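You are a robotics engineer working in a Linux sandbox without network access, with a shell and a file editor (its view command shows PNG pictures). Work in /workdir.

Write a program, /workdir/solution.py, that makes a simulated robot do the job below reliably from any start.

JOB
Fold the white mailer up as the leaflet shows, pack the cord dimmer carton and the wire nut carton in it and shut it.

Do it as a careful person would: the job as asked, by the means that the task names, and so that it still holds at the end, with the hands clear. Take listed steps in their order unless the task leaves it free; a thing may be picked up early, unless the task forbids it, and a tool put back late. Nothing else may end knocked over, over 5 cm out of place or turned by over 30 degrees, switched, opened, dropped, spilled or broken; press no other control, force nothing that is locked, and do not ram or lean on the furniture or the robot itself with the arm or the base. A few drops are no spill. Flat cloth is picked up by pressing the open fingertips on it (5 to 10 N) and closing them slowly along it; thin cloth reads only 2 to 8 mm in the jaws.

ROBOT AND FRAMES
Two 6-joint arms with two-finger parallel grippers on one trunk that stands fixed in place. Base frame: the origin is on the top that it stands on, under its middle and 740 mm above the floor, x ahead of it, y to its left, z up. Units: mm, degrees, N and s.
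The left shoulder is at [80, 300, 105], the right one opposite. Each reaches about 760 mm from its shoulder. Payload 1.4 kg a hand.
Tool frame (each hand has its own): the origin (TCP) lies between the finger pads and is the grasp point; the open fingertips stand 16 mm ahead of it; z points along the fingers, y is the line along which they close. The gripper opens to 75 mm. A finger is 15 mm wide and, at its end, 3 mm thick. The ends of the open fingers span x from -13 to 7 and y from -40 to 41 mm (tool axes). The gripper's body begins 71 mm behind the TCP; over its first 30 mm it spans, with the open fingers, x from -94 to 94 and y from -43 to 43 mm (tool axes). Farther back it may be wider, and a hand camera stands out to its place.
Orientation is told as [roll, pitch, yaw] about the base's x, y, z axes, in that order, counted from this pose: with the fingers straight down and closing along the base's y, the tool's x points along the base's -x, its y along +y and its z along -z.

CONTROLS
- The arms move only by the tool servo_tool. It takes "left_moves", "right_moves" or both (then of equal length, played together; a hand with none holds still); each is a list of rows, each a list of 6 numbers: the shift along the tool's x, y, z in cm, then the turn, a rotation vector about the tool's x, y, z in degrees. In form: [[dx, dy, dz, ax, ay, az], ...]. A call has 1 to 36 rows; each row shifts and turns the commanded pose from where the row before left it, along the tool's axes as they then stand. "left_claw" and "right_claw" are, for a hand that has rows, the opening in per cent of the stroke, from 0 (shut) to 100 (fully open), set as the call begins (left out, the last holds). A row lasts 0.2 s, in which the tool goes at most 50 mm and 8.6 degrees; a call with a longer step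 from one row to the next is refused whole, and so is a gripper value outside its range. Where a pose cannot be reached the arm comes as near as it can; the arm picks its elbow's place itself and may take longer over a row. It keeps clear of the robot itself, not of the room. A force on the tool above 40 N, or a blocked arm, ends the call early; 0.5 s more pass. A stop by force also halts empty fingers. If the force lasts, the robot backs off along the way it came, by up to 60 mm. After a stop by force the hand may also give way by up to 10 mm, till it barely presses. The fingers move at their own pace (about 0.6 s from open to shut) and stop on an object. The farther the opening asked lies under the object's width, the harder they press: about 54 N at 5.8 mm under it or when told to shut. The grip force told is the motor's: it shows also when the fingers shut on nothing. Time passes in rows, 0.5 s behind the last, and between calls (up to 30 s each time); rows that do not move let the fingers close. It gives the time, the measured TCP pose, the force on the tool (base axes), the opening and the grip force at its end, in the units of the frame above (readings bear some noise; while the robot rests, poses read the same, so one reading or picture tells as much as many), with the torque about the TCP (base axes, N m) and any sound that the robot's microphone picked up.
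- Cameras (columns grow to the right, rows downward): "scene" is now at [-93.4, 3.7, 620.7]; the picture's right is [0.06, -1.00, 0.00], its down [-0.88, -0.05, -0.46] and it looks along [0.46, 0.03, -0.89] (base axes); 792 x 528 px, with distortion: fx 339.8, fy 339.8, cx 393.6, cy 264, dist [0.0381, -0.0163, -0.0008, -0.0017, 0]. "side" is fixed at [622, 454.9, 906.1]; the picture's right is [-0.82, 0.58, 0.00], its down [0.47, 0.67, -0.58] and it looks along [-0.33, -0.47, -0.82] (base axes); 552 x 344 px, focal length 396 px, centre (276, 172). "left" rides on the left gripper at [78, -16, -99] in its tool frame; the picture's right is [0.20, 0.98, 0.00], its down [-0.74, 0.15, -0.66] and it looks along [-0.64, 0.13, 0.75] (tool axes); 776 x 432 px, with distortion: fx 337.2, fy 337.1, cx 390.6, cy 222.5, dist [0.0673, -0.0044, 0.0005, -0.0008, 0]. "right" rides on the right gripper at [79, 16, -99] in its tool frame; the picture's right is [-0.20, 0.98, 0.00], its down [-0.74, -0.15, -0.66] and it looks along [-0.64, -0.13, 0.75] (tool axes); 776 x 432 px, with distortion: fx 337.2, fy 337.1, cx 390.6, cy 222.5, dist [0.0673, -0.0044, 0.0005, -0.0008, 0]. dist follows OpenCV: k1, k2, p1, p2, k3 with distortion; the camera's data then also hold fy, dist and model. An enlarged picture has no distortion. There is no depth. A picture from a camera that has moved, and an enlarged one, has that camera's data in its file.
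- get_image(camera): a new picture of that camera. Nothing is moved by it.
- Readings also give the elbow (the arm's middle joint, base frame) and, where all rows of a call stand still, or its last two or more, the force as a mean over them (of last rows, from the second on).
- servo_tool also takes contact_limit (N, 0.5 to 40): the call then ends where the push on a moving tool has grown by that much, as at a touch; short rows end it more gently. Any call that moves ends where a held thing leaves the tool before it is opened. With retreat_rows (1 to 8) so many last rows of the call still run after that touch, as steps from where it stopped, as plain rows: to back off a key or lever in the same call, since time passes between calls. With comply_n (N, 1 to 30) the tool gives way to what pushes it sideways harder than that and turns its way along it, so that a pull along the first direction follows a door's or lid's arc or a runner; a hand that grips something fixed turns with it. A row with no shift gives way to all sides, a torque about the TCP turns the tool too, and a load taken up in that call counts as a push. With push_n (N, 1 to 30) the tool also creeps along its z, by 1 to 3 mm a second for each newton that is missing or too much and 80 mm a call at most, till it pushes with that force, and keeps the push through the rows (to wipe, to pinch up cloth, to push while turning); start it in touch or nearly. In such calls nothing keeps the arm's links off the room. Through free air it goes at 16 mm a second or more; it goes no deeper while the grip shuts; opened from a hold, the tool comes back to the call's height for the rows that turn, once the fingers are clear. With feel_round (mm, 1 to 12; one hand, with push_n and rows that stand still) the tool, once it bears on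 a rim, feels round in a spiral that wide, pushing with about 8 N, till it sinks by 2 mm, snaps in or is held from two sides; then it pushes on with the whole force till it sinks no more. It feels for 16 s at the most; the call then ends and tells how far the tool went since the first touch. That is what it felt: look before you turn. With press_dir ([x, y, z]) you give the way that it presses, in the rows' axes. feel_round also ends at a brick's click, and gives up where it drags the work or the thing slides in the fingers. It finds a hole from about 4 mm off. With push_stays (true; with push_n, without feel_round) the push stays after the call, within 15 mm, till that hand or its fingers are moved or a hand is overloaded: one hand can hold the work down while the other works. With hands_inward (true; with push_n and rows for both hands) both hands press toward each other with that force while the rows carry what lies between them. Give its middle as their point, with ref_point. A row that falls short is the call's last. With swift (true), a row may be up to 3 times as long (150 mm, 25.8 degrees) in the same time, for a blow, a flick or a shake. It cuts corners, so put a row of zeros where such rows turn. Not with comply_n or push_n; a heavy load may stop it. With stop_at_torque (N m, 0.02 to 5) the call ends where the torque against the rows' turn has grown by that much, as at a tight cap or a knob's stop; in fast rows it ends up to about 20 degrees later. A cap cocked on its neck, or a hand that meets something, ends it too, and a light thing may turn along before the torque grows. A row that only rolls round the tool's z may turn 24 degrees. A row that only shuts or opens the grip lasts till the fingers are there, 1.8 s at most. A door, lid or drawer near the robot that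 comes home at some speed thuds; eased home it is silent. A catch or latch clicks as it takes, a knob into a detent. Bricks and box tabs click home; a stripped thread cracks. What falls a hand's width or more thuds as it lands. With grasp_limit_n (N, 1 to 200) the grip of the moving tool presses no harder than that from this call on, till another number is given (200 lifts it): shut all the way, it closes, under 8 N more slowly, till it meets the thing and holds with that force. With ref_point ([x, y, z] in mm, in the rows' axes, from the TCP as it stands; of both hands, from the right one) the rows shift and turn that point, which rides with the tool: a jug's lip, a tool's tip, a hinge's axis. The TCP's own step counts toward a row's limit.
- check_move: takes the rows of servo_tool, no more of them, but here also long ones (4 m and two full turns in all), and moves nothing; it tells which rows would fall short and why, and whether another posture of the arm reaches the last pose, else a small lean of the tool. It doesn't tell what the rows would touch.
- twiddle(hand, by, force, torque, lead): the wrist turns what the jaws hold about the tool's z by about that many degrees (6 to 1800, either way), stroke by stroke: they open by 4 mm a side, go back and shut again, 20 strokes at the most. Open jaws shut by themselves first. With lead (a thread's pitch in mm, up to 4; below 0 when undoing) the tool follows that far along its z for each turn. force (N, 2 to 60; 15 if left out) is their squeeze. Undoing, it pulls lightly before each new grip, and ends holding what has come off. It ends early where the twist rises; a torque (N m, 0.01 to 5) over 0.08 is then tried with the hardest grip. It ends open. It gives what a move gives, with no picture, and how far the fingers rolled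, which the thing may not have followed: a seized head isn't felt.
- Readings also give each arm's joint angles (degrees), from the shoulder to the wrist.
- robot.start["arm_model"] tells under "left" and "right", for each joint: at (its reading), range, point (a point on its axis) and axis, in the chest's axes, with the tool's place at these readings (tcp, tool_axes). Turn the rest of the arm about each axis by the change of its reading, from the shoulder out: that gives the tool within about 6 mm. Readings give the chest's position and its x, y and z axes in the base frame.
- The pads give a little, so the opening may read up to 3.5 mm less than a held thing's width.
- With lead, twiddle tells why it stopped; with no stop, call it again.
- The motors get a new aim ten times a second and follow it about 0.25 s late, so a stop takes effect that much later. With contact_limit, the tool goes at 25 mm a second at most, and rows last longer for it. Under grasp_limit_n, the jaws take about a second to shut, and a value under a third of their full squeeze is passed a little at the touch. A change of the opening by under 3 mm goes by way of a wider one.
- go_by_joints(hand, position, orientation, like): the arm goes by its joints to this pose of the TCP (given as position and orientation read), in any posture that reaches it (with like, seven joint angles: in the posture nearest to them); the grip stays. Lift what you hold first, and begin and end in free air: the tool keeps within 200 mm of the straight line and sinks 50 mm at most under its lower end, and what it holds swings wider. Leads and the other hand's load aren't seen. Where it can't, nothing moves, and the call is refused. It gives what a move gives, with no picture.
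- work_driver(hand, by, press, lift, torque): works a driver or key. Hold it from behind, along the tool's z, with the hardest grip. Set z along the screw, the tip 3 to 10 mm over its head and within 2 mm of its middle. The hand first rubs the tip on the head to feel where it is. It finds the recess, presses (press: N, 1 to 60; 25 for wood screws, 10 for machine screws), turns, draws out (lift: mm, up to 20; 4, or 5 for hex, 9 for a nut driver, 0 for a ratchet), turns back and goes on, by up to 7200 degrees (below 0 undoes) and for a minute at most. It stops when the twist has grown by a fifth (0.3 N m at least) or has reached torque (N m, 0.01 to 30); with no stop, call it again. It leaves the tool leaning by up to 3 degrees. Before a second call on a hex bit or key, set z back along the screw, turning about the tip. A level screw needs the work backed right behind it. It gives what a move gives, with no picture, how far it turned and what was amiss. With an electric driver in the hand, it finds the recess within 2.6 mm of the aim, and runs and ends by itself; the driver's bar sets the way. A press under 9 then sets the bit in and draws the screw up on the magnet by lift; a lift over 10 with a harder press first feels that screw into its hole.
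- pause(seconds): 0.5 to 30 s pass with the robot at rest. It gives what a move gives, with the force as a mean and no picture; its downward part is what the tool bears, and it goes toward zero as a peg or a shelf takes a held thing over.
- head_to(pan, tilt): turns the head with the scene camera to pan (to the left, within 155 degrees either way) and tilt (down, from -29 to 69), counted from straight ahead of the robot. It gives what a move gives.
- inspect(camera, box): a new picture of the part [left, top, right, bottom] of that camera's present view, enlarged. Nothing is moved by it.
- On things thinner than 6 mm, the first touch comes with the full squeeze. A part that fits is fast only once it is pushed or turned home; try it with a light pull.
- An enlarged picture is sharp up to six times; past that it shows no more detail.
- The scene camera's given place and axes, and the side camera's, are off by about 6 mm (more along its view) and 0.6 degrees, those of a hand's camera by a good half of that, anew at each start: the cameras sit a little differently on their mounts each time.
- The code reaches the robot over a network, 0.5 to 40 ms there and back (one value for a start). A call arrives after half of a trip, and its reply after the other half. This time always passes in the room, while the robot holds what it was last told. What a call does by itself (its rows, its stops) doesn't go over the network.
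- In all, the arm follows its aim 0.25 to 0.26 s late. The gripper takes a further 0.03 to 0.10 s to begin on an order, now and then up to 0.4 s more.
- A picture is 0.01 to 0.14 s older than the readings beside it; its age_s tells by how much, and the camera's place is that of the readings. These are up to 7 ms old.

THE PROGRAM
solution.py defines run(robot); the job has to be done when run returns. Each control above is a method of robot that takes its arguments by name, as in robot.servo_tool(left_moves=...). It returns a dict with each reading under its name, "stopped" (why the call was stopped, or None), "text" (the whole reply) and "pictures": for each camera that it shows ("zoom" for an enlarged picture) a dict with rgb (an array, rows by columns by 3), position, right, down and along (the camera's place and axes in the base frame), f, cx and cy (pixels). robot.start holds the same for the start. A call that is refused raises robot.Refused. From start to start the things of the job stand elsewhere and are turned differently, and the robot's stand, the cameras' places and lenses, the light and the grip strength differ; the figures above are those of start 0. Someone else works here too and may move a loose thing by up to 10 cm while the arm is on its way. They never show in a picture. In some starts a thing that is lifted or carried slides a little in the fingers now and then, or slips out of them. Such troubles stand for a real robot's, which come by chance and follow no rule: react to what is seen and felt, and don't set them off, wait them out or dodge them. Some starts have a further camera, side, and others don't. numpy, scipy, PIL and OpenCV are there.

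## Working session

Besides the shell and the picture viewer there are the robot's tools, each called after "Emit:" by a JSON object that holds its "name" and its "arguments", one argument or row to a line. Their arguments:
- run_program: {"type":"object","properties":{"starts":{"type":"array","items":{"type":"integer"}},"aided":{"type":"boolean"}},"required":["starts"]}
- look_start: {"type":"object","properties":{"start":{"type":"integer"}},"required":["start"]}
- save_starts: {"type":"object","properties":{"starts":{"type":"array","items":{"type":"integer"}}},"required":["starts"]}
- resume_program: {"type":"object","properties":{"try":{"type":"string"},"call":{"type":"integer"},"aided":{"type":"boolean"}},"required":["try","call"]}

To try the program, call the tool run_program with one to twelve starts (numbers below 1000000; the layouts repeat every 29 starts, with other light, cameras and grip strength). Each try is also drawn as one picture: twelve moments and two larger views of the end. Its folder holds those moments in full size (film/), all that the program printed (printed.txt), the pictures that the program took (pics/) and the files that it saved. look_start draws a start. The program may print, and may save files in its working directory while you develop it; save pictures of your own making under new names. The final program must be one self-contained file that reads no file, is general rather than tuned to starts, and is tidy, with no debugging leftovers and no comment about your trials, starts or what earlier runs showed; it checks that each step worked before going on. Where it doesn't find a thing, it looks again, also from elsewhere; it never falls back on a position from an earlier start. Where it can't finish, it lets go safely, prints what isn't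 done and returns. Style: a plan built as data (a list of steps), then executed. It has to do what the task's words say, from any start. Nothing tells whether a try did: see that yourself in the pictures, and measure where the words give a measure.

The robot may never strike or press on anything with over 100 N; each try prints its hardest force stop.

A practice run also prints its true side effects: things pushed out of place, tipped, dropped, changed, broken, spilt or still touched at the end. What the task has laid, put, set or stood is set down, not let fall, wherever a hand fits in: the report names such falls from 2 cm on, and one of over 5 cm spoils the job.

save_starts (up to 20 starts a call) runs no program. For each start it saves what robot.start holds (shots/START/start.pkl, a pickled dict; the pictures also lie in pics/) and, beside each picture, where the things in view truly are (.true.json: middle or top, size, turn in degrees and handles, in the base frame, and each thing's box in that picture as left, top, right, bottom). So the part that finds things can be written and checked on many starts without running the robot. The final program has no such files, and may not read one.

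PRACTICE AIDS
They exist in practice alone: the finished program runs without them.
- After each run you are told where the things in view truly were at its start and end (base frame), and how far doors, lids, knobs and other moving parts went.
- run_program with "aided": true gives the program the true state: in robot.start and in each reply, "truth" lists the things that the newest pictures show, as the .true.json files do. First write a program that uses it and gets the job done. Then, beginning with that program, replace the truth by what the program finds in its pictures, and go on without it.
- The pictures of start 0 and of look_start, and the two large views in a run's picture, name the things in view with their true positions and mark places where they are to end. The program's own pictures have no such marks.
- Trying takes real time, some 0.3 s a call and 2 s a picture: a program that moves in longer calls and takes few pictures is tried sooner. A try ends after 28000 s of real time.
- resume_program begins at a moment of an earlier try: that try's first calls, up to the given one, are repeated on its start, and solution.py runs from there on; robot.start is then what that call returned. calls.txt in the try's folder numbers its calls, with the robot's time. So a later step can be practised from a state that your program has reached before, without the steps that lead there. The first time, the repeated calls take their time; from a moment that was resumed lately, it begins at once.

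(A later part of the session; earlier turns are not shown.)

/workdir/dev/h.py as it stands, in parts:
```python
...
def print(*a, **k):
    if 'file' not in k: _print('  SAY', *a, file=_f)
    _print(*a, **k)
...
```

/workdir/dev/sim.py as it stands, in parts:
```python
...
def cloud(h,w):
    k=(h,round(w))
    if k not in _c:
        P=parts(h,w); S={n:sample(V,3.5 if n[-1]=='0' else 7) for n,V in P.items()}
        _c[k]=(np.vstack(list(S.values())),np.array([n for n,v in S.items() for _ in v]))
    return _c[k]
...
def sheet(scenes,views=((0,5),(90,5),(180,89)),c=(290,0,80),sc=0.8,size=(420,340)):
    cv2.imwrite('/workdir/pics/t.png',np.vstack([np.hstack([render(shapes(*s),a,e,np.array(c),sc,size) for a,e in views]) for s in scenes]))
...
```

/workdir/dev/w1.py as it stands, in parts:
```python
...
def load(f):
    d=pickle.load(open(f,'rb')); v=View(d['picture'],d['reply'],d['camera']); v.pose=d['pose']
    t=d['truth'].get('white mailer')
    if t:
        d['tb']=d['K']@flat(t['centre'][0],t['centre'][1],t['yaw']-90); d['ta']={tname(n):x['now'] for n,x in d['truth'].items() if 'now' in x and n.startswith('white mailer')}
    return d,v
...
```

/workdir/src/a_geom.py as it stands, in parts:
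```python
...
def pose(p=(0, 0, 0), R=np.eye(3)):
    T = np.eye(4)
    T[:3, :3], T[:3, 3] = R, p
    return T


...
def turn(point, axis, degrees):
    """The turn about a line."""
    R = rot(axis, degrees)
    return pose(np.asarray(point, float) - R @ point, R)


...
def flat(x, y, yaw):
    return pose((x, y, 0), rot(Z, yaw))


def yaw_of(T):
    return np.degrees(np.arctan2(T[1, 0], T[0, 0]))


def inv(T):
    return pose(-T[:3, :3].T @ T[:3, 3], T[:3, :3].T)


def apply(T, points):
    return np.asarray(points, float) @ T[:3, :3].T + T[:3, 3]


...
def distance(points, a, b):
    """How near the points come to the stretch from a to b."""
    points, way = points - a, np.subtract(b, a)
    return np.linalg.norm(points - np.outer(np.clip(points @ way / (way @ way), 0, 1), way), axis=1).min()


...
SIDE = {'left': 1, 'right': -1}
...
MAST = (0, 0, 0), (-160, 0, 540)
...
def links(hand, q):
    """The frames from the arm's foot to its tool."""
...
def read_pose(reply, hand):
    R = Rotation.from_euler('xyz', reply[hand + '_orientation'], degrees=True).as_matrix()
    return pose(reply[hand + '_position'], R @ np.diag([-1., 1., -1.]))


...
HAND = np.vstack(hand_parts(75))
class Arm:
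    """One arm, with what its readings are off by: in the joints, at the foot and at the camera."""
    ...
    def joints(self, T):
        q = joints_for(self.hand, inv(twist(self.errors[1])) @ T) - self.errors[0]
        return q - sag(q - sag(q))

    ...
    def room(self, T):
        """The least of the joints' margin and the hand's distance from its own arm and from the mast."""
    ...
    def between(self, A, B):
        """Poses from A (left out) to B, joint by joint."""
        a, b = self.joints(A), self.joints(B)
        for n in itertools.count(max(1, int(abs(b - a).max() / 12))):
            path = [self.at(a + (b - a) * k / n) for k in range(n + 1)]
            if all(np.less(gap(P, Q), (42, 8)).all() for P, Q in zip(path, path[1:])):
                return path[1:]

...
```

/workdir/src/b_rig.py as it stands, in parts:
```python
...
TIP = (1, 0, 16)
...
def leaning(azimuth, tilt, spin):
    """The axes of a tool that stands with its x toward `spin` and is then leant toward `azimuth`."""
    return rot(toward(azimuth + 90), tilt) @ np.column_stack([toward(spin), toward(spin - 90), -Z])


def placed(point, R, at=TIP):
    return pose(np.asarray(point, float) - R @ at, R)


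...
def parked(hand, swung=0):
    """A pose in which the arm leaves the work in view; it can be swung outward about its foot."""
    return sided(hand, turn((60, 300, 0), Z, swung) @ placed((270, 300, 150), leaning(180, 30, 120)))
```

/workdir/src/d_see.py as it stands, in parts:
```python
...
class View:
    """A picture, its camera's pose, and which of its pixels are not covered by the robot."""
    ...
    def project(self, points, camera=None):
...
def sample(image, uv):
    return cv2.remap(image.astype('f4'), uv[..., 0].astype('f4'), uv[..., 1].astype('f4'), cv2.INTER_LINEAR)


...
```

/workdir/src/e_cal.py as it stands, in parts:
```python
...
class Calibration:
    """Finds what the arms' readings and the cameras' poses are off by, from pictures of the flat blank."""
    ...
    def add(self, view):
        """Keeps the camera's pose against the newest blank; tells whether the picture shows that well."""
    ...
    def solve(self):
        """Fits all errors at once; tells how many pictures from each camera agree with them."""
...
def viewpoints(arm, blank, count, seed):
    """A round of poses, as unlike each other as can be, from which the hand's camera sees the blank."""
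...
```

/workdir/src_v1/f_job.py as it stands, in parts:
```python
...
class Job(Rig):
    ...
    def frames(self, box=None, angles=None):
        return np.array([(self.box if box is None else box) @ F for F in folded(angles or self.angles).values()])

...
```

View /workdir/pics/t.png

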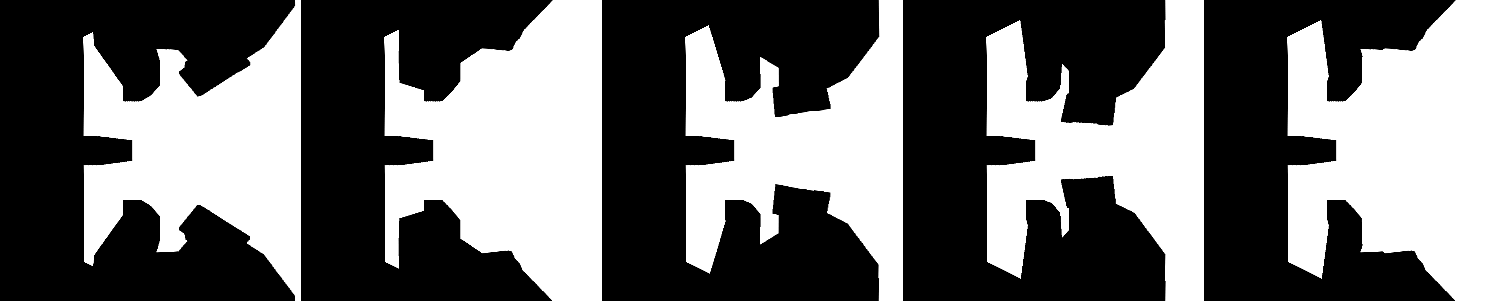

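```bash
cd /workdir && cat > dev/c2.py <<'EOF'
exec(open('/workdir/dev/L.py').read())
st=pickle.load(open('/workdir/shots/0/start.pkl','rb'))
rel={h:inv(read_pose(st,h))@View(st['pictures'][h],st,h).pose for h in SIDE}
def fake(h,T):
    r=dict(st); r[h+'_position']=T[:3,3]; r[h+'_orientation']=Rotation.from_matrix(T[:3,:3]@np.diag([-1.,1,-1])).as_euler('xyz',degrees=True)
    C=T@rel[h]; p=dict(st['pictures'][h]); p.update(position=C[:3,3],right=C[:3,0],down=C[:3,1],along=C[:3,2])
    return View(p,r,h)
if __name__=='__main__':
  a=Arm('left'); res=[]
  G=np.array([(x,y,18) for x in range(-20,381,20) for y in range(380,721,20)],float)
  for r,z,tilt,az,spin in itertools.product((170,220,270,330),(120,150),(0,15,30),(0,90,180,270),(90,120,180,240,270)):
    if tilt==0 and az: continue
    T=placed((60+r,300,z),leaning(az,tilt,spin))
    if a.room(T)<10: continue
    best=[]
    v=fake('left',T); cov=[]
    for s in (0,25,50,75,100):
        P=apply(turn((60,300,0),Z,-s),G); ok=np.ones(len(G),bool)
        for d in ((30,0,0),(-30,0,0),(0,30,0),(0,-30,0)): ok&=sample(v.free,v.project(P+d)[None])[0]>.9
        ok&=(v.pose[2,3]/np.linalg.norm(P-v.pose[:3,3],axis=1))>.55
        cov.append(ok)
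    b=max((np.any([cov[i] for i in c],0).mean(),c) for c in itertools.combinations(range(5),2))
    res.append((b[0].round(2),b[1],max(c.mean() for c in cov).round(2),np.any(cov,0).mean().round(2),r,z,tilt,az,spin,round(a.room(T))))
  for x in sorted(res,reverse=True)[:15]: print(x)
EOF
python dev/c2.py
```

```text
(np.float64(0.76), (1, 2), np.float64(0.48), np.float64(0.96), 220, 150, 15, 180, 240, 15)
(np.float64(0.72), (1, 2), np.float64(0.47), np.float64(0.94), 170, 150, 15, 180, 240, 11)
(np.float64(0.71), (2, 4), np.float64(0.44), np.float64(0.86), 170, 150, 15, 180, 120, 11)
(np.float64(0.68), (3, 4), np.float64(0.46), np.float64(0.82), 220, 150, 15, 180, 120, 15)
(np.float64(0.68), (2, 4), np.float64(0.43), np.float64(0.82), 220, 150, 15, 180, 90, 15)
(np.float64(0.68), (1, 3), np.float64(0.43), np.float64(0.88), 330, 150, 15, 180, 270, 20)
(np.float64(0.68), (1, 3), np.float64(0.41), np.float64(0.87), 170, 150, 30, 180, 240, 19)
(np.float64(0.67), (2, 4), np.float64(0.41), np.float64(0.79), 170, 150, 30, 180, 90, 17)
(np.float64(0.67), (1, 2), np.float64(0.47), np.float64(0.92), 270, 150, 15, 180, 270, 19)
(np.float64(0.67), (1, 2), np.float64(0.42), np.float64(0.88), 270, 150, 15, 180, 240, 18)
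(np.float64(0.66), (2, 3), np.float64(0.5), np.float64(0.75), 170, 150, 15, 180, 180, 12)
(np.float64(0.66), (1, 2), np.float64(0.41), np.float64(0.91), 220, 150, 15, 180, 270, 15)
(np.float64(0.65), (2, 4), np.float64(0.4), np.float64(0.76), 270, 150, 15, 180, 90, 19)
(np.float64(0.65), (1, 3), np.float64(0.43), np.float64(0.87), 270, 150, 30, 180, 270, 34)
(np.float64(0.65), (1, 2), np.float64(0.42), np.float64(0.89), 220, 150, 30, 180, 240, 28)
```

```bash
cd /workdir && sed -n 1,200p dev/sim.py | head -90; grep -n "ANCHOR\|travel" runs/066_start6/log.txt | head -12 | cut -c1-150; python - <<'EOF'
import json
for s,n in ((9,None),(6,None)):
    import glob
    fs=sorted(glob.glob('/workdir/runs/066_start%d/pics/*left.json'%s))
    print(s,[f[-13:] for f in fs][:8])
print(json.load(open(fs[1])))
EOF
```

```text
for f in ('a_geom','b_rig','c_card'): exec(open('/workdir/src/%s.py'%f).read())
from scipy.spatial import ConvexHull, cKDTree
import itertools
np.set_printoptions(precision=1,suppress=True,linewidth=170)
def box(x0,x1,y0,y1,z0,z1): return np.array(list(itertools.product((x0,x1),(y0,y1),(z0,z1))),float)
def cyl(a,b,r,n=10):
    a,b=np.array(a,float),np.array(b,float); t=unit(b-a); u=unit(np.cross(t,[.3,.5,.81])); v=np.cross(t,u)
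    return np.array([p+r*(np.cos(k)*u+np.sin(k)*v) for p in (a,b) for k in np.arange(n)*2*np.pi/n])
FING=[[(7,16,2),(-4,16,2),(7,-12,7),(-29,-12,7)],[(7,-12,7),(-29,-12,7),(7,-42,17),(-56,-42,17)],[(7,-42,17),(-56,-42,17),(7,-60,26),(-96,-58,26)]]
def parts(h,w):
    P={}
    for s,n in ((1,'f+'),(-1,'f-')):
        for k,F in enumerate(FING): P[n+str(k)]=np.array([(x,s*(w/2+y),z) for x,z,t in F for y in (0,t)],float)
    P['body']=box(-96,7,-43,43,-90,-62); P['wrist']=cyl((-44,0,-90),(-44,0,-195),31)
    cy=-16*SIDE[h]; P['stalk']=cyl((0,0,-105),(80,cy,-108),7,6); P['cam']=cyl((74,cy+1,-95),(94,cy-3,-118),17,8)
    return P
def sample(V,d):
    H=ConvexHull(V); out=[]
    for s in H.simplices:
        a,b,c=V[s]; n=int(max(np.linalg.norm(b-a),np.linalg.norm(c-a),np.linalg.norm(c-b))/d)+1
        out+=[a+(b-a)*i/n+(c-a)*j/n for i in range(n+1) for j in range(n+1-i)]
    out=np.array(out); _,i=np.unique(np.round(out/(d*.8)),axis=0,return_index=True)
    return np.vstack([V,out[i]])
_c={}
def cloud(h,w):
    k=(h,round(w))
    if k not in _c:
        P=parts(h,w); S={n:sample(V,3.5 if n[-1]=='0' else 7) for n,V in P.items()}
        _c[k]=(np.vstack(list(S.values())),np.array([n for n,v in S.items() for _ in v]))
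    return _c[k]
def armpts(h,T):
    F=links(h,joints_for(h,T)); o=[f[:3,3] for f in F]
    return np.vstack([np.linspace(o[1],o[2],10),np.linspace(o[2],o[3],10),np.linspace(o[3],o[4],4),apply(F[3],np.linspace((0,0,74),(-75,0,80),5)),apply(F[3],np.linspace((-40,0,20),(-60,0,-20),2))])
PL={}
for n,(_,_,_,o) in PANELS.items():
    o=np.array(o,float); E=ConvexHull(o).equations; PL[n]=E
def pdist(n,F,P):
    q=apply(inv(F),P); d=(q[:,:2]@PL[n][:,:2].T+PL[n][:,2]).max(1); z=abs(q[:,2]-1.5)-1.5
    return np.where((d>0)&(z>0),np.hypot(d,z),np.maximum(d,z))
def clear(h,T,w,M,ang,skip=(),tips=(),other=None):
    """smallest clearances: dict name->(mm,part). tips: panels that the finger ends may touch"""
    P,N=cloud(h,w); tipm=(P[:,2]>-13); P=apply(T,P); out={}; A=armpts(h,T)
    for n,F in folded(ang).items():
        if n in skip: continue
        d=pdist(n,M@F,P)
        if n in tips: d=d+tipm*50
        i=d.argmin(); out[n]=(d[i],N[i]); da=pdist(n,M@F,A).min()-36
        if da<d[i]: out[n]=(da,'arm')
    z=P[:,2]+tipm*50; i=z.argmin(); out['table']=(z[i],N[i])
    Q=np.vstack([P,A]); r=np.r_[np.zeros(len(P)),np.full(len(A),36)]
    out['mast']=((np.hypot(Q[:,0]+np.maximum(Q[:,2]-60,0)*.15,Q[:,1])-np.where(Q[:,2]<90,50,22)-r).min()-15,'')
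    out['joints']=(Arm(h).margin(T),'')
    if other is not None:
        oh='left' if h=='right' else 'right'; P2=apply(other[0],cloud(oh,other[1])[0][::2]); A2=armpts(oh,other[0])
        t=cKDTree(P2); out['hand']=(min(t.query(P[::3])[0].min(),t.query(A)[0].min()-36,cKDTree(P).query(A2)[0].min()-36,cKDTree(A).query(A2)[0].min()-80)-10,'')
    return out
def worst(c,n=3): return ' '.join('%s:%.0f%s'%(k,v[0],'/'+v[1] if v[1] else '') for k,v in sorted(c.items(),key=lambda kv:kv[1][0])[:n])
def shapes(M,ang,hands):
    S=[]
    for n,F in folded(ang).items():
        o=np.array(PANELS[n][3],float); S.append((apply(M@F,np.vstack([np.c_[o,np.full(len(o),z)] for z in (0,3)])),(235,235,235)))
    for h,(T,w) in hands.items():
        col=(220,130,90) if h=='left' else (90,120,230)
        S+=[(apply(T,V),col) for V in parts(h,w).values()]
        o=[f[:3,3] for f in links(h,joints_for(h,T))]; S+=[(cyl(o[k],o[k+1],28),col) for k in (1,2,3)]; S.append((cyl(*apply(links(h,joints_for(h,T))[3],[(0,0,74),(-95,0,74)]),30),col))
    S.append((cyl((0,0,0),(0,0,60),50),(90,90,90))); S.append((cyl((0,0,60),(-40,0,330),18),(90,90,90)))
    return S
def render(S,az,el,c,sc=1.0,size=(420,340)):
    W,H=size; d=-np.array([np.cos(np.radians(el))*np.cos(np.radians(az)),np.cos(np.radians(el))*np.sin(np.radians(az)),np.sin(np.radians(el))]); r=unit(np.cross(d,Z)); u=np.cross(d,r); R=np.array([r,u,d])
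    img=np.full((H,W,3),(120,160,190),'u1'); zb=np.full((H,W),1e9); yy,xx=np.mgrid[:H,:W]
    for V,col in S:
        q=(V-c)@R.T*sc+[W/2,H/2,0]; Hh=ConvexHull(q)
        for s,e in zip(Hh.simplices,Hh.equations):
            if e[2]>-1e-3: continue
            m=np.zeros((H,W),'u1'); cv2.fillConvexPoly(m,(q[s,:2]*16).astype('i4'),1,shift=4); m=m>0
            z=np.clip(-(e[0]*xx[m]+e[1]*yy[m]+e[3])/e[2],q[s,2].min(),q[s,2].max()); ok=z<zb[m]; i=(yy[m][ok],xx[m][ok]); zb[i]=z[ok]; img[i]=np.array(col)*(0.45+0.55*abs(e[:3]@unit([.4,.6,.7])))
    g=cv2.morphologyEx(np.minimum(zb,2000).astype('f4'),cv2.MORPH_GRADIENT,np.ones((2,2))); img[g>8]=0
    return img
def sheet(scenes,views=((0,5),(90,5),(180,89)),c=(290,0,80),sc=0.8,size=(420,340)):
    cv2.imwrite('/workdir/pics/t.png',np.vstack([np.hstack([render(shapes(*s),a,e,np.array(c),sc,size) for a,e in views]) for s in scenes]))
def frame(point, back, side, at=(1,0,16)):
    z=-unit(back); x=unit(np.asarray(side,float)-z*(z@side)); R=np.column_stack([x,np.cross(z,x),z]); return pose(np.asarray(point,float)-R@at,R)
def scan(h,seq,M,**k):
    """seq: (T,w,ang[,M[,other]])"""
    out={}
    for i,s in enumerate(seq):
        kk=dict(k)
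        if len(s)>4: kk['other']=s[4]
        c=clear(h,s[0],s[1],s[3] if len(s)>3 and s[3] is not None else M,s[2],**kk)
        for n,v in c.items():
2:   2.8 ANCHOR                                 l [151 175  96] lag[0 0 0] F1 w75.0 M(203 211 2 -25 t0) 
3:   3.5 ANCHOR                                 r [ 392 -371  112] lag[0 0 0] F1 w75.0 M(203 211 2 -25 t0) 
7:  23.8 job.travel({hand: T})                  l [ 61 108  66] lag[ 0  0 -1] F1 w75.0 M(203 211 2 -25 t0) 
9:  26.7 job.travel({hand: T})                  l [-35  -6  81] lag[0 0 0] F0 w75.0 M(203 211 2 -25 t0) 
17:  50.5 job.travel({hand: T})                  l [57 -8 85] lag[-2  0  1] F1 w75.0 M(203 211 2 -25 t0) 
18:  52.6 job.travel({hand: T})                  l [-6 -9 55] lag[ 0 -1  0] F2 w75.0 M(203 211 2 -25 t0) 
19:  54.8 job.travel({hand: T})                  l [ -3 -25  75] lag[-2 -2  0] F1 w75.0 M(203 211 2 -25 t0) 
20:  57.3 job.travel({hand: T})                  l [ 68 109  82] lag[-1  0  2] F2 w75.0 M(203 211 2 -25 t0) 
21:  63.1 job.travel({hand: T})                  l [ 10 -29 104] lag[-2  0  1] F2 w75.0 M(203 211 2 -25 t0) 
22:  64.9 job.travel({hand: T})                  l [ 95 -45  90] lag[-1 -2  1] F2 w75.0 M(203 211 2 -25 t0) 
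26:  79.0 job.travel({hand: T})                  r [ 219 -133   97] lag[2 2 1] F1 w75.0 M(203 211 2 -25 t0) 
27:  81.5 job.travel({hand: T})                  r [53 -9 72] lag[ 0 -3  1] F2 w75.0 M(203 211 2 -25 t0) 
9 ['000_left.json', '010_left.json', '012_left.json', '014_left.json']
6 ['000_left.json', '010_left.json', '021_left.json', '023_left.json', '025_left.json', '028_left.json', '031_left.json', '033_left.json']
{'position': [360.3, 309.9, 181.2], 'right': [-0.4647, -0.7177, 0.5187], 'down': [-0.6623, 0.6705, 0.3343], 'along': [-0.5877, -0.1882, -0.7868], 'f': 337.2, 'cx': 390.6, 'cy': 222.5, 'fy': 337.1, 'dist': [0.0673, -0.0044, 0.0005, -0.0008, 0], 'model': 'radial', 'age_s': 0.036}
```

```bash
cd /workdir && sed -n 4,16p runs/066_start6/log.txt | cut -c1-200; cat > dev/c3.py <<'EOF'
exec(open('/workdir/dev/L.py').read())
def parts(a,T):
    q, points = a.joints(T), apply(T, HAND); frames = links(a.hand, q)
    foot, shoulder, elbow = (F[:3, 3] for F in frames[:3]); motor = apply(frames[3], [(-75, 0, 74)])
    return np.array([distance(points, foot * [1, 1, 0], foot) - 55, distance(points, shoulder, elbow) - 45, distance(points, *MAST) - 50, distance(motor, *MAST) - 85]).round(), q.round()
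for s in (9,6):
    d=pickle.load(open('/workdir/runs/066_start%d/views/state_01.pkl'%s,'rb')); box=d[5]['box']; a=Arm('left')
    d2=pickle.load(open(sorted(glob.glob('/workdir/runs/066_start%d/views/0*.pkl'%s))[0],'rb'))
    exec('cal=Calibration({h:Arm(h) for h in SIDE})'); v=View(d2['picture'],d2['reply']); cal.blanks.append([*box[:2,3],yaw_of(box)]); cal.add(v); cal.solve(); blank=flat(*cal.blanks[-1])
    tour=viewpoints(a,blank,7,1)
    prev=parked('left',45)
    for T in tour[:4]:
        print(s,'->',apply(inv(box)@T,TIP).round(),*parts(a,T))
        if s==6 and T is tour[1] or s==9 and T is tour[3]:
            for k,P in enumerate(a.between(prev,T)): print('    ',k+1,apply(P,TIP).round(),*parts(a,P))
        prev=T
EOF
python dev/c3.py
```

```text
   5.9 job.park(45)                           l [-85 235 151] lag[-1  0  1] F0 w75.0 r [ 280 -585  148] lag[ 0  0 -2] F1 w75.0 M(203 211 2 -25 t0) 
STEP 1 check the arms against the cameras t=5.9
  CAL {'scene': 1} of {'scene': 1} scene [-0.2 -0.2 15.3  0.6 -0.1  0. ] [0. 0. 0. 0. 0. 0.] [0. 0. 0. 0. 0. 0.]
  23.8 job.travel({hand: T})                  l [ 61 108  66] lag[ 0  0 -1] F1 w75.0 M(203 211 2 -25 t0) 
   TEXT left hand out of reach, approached as far as the arm can: row 11 (row 11: the arm would meet the robot's body; short by 10.0 mm and 7.0 degrees)
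  26.7 job.travel({hand: T})                  l [-35  -6  81] lag[0 0 0] F0 w75.0 M(203 211 2 -25 t0) 
  SAY check the arms against the cameras: an arm fell short of its pose; trying again
  27.4 self.go(hand, T, width=max(self.width( l [-35  -6  81] lag[0 0 0] F1 w75.0 M(203 211 2 -25 t0) 
  28.5 self.go(hand, next((way for way in way l [-37  -5 117] lag[ 0 -1  1] F2 w75.0 M(203 211 2 -25 t0) 
  32.8 self.park()                            l [ 30 121 149] lag[-2 -3 -1] F1 w75.0 r [ 276 -424  149] lag[-1  0 -1] F1 w75.0 M(203 211 2 -25 t0) 
  LOOK cpu1.5 box(197.3 205.2 -26.1) err(0.0 -0.0 0.0) 
  36.1 job.park(45)                           l [-98 225 152] lag[-1  2  2] F2 w75.0 r [ 298 -583  150] lag[ 0 -2  0] F1 w75.0 M(203 211 2 -25 t0) 
  CAL {'scene': 2, 'left': 1} of {'scene': 2, 'left': 1} scene [ 2.1 -0.5 15.3  0.6 -0.1  0.2] [ 3.1  0.1  0.5  0.7 -0.4 -2.9] [0. 0. 0. 0. 0. 0.]
9 -> [   7. -125.   57.] [176. 148.  77. 211.] [ 63.  11. 103.  74. 100. 109.]
9 -> [ 26. -94.  81.] [130. 121.  99. 247.] [ 44. -26. 140.  35.  83.  99.]
9 -> [-68. -19.  77.] [ 16.  15. 126. 305.] [  1. -58. 159.  63.  48.  65.]
9 -> [ 13. -15.  90.] [ 96.  47. 201. 385.] [ 22.  10. 109.  76.  59.   3.]
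     1 [137. 148.  88.] [ 25.  29. 135. 312.] [  3. -52. 154.  65.  49.  58.]
     2 [140. 149.  97.] [ 24.  28. 145. 321.] [  5. -45. 149.  66.  50.  52.]
     3 [145. 150. 105.] [ 28.  28. 153. 330.] [  7. -38. 144.  67.  51.  46.]
     4 [152. 150. 110.] [ 37.  33. 161. 339.] [  9. -31. 139.  69.  52.  40.]
     5 [160. 150. 114.] [ 50.  44. 170. 349.] [ 11. -24. 134.  70.  54.  34.]
     6 [171. 148. 114.] [ 67.  39. 180. 358.] [ 13. -18. 129.  71.  55.  28.]
     7 [182. 146. 112.] [ 84.  35. 191. 366.] [ 15. -11. 124.  72.  56.  22.]
     8 [194. 143. 108.] [ 84.  35. 195. 374.] [ 18.  -4. 119.  74.  57.  16.]
     9 [206. 139. 100.] [ 88.  39. 198. 380.] [ 20.   3. 114.  75.  58.  10.]
     10 [218. 134.  90.] [ 96.  47. 201. 385.] [ 22.  10. 109.  76.  59.   3.]
6 -> [ 61. 108.  67.] [ 64.  54. 322. 477.] [-28.  -2. 128.  72.  59. 107.]
6 -> [-48.  -8.  81.] [ 27.  25. 125. 279.] [ 25. -42. 138.  80.  90.  90.]
     1 [277. 258.  70.] [ 57.  47. 302. 462.] [-23.  -5. 129.  73.  62. 106.]
     2 [264. 244.  73.] [ 50.  40. 284. 445.] [-18.  -9. 130.  73.  65. 104.]
     3 [249. 232.  76.] [ 44.  34. 265. 427.] [-13. -13. 131.  74.  67. 103.]
     4 [234. 223.  78.] [ 38.  29. 248. 409.] [ -9. -16. 132.  75.  70. 101.]
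     5 [219. 215.  79.] [ 33.  25. 234. 391.] [ -4. -20. 133.  76.  73.  99.]
     6 [204. 210.  80.] [ 30.  22. 222. 372.] [  1. -24. 133.  76.  76.  98.]
     7 [190. 208.  81.] [ 27.  20. 203. 353.] [  6. -27. 134.  77.  79.  96.]
     8 [177. 207.  82.] [ 25.  20. 176. 334.] [ 11. -31. 135.  78.  82.  95.]
     9 [164. 207.  82.] [ 25.  21. 154. 315.] [ 15. -35. 136.  79.  85.  93.]
     10 [153. 209.  82.] [ 26.  23. 136. 297.] [ 20. -38. 137.  79.  87.  91.]
     11 [143. 212.  81.] [ 27.  25. 125. 279.] [ 25. -42. 138.  80.  90.  90.]
6 -> [  32. -125.   52.] [136. 125.  61. 215.] [ 57.  -2. 118.  63.  94.  80.]
6 -> [47. 36. 50.] [ 95.  48. 239. 352.] [ 30.  13. 108.  75.  94.  -6.]
```

```bash
cd /workdir && cat >> dev/c3.py <<'EOF'
print()
exec(open('/workdir/dev/sim.py').read())
a=Arm('left')
for q in ((1,-58,159,63,48,65),(3,-52,154,65,49,58),(5,-45,149,66,50,52),(20,-38,137,79,87,91),(25,-42,138,80,90,90)):
    F=links('left',np.array(q,float)); P,N=cloud('left',75); Q=apply(inv(F[0])@F[-1],P)
    o=''
    for n in ('cam','stalk','body','wrist','f+2','f-2','f+1','f-1','f+0','f-0'):
        R=Q[N==n]; d=np.linalg.norm(R-np.c_[np.zeros((len(R),2)),np.clip(R[:,2],-105,0)],axis=1); 
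        if d.min()<110: o+=' %s%s'%(n,R[d.argmin()].round())
    print(q,o)
sheet([(flat(900,0,0),{},{'left':(links('left',np.array(q,float))[-1],75)}) for q in ((3,-52,154,65,49,58),(25,-42,138,80,90,90))],views=((0,5),(-90,5),(180,89)),c=(120,250,150),sc=0.8)
EOF
python dev/c3.py | tail -6; python - <<'EOF'
import cv2, numpy as np
a=cv2.imread('/workdir/pics/t.png'); b=cv2.imread('/workdir/start0/pics/000_side.png'); c=cv2.imread('/workdir/runs/066_start9/film/'+sorted(__import__('os').listdir('/workdir/runs/066_start9/film'))[-1])
b=cv2.resize(b,(630,392)); c=cv2.resize(c,(630,392))
cv2.imwrite('/workdir/pics/t.png',np.vstack([a,np.hstack([b,c])]))
EOF
```

```text
(1, -58, 159, 63, 48, 65)  stalk[ 50. -67.  58.] body[ 50. -37.   4.] wrist[ 49. -24.  37.] f+2[ 42. -49. -31.] f+1[ 58. -58. -42.]
(3, -52, 154, 65, 49, 58)  body[ 55. -39.  23.] wrist[ 63. -30.  43.] f+2[ 50. -47. -13.] f+1[ 61. -60. -22.]
(5, -45, 149, 66, 50, 52)  body[ 61. -44.  42.] wrist[ 82. -35.  47.] f+2[ 50. -54.   9.] f+1[ 58. -70.   0.]
(20, -38, 137, 79, 87, 91)  body[72.  1. 49.] f+2[57.  4. 35.] f+1[61.  5. 28.] f+0[ 73. -24.   0.]
(25, -42, 138, 80, 90, 90)  body[63.  1. 49.] wrist[74. -7. 78.] f+2[49. -1. 35.] f+1[56. -2. 20.] f+0[ 65. -15.  -1.]
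```

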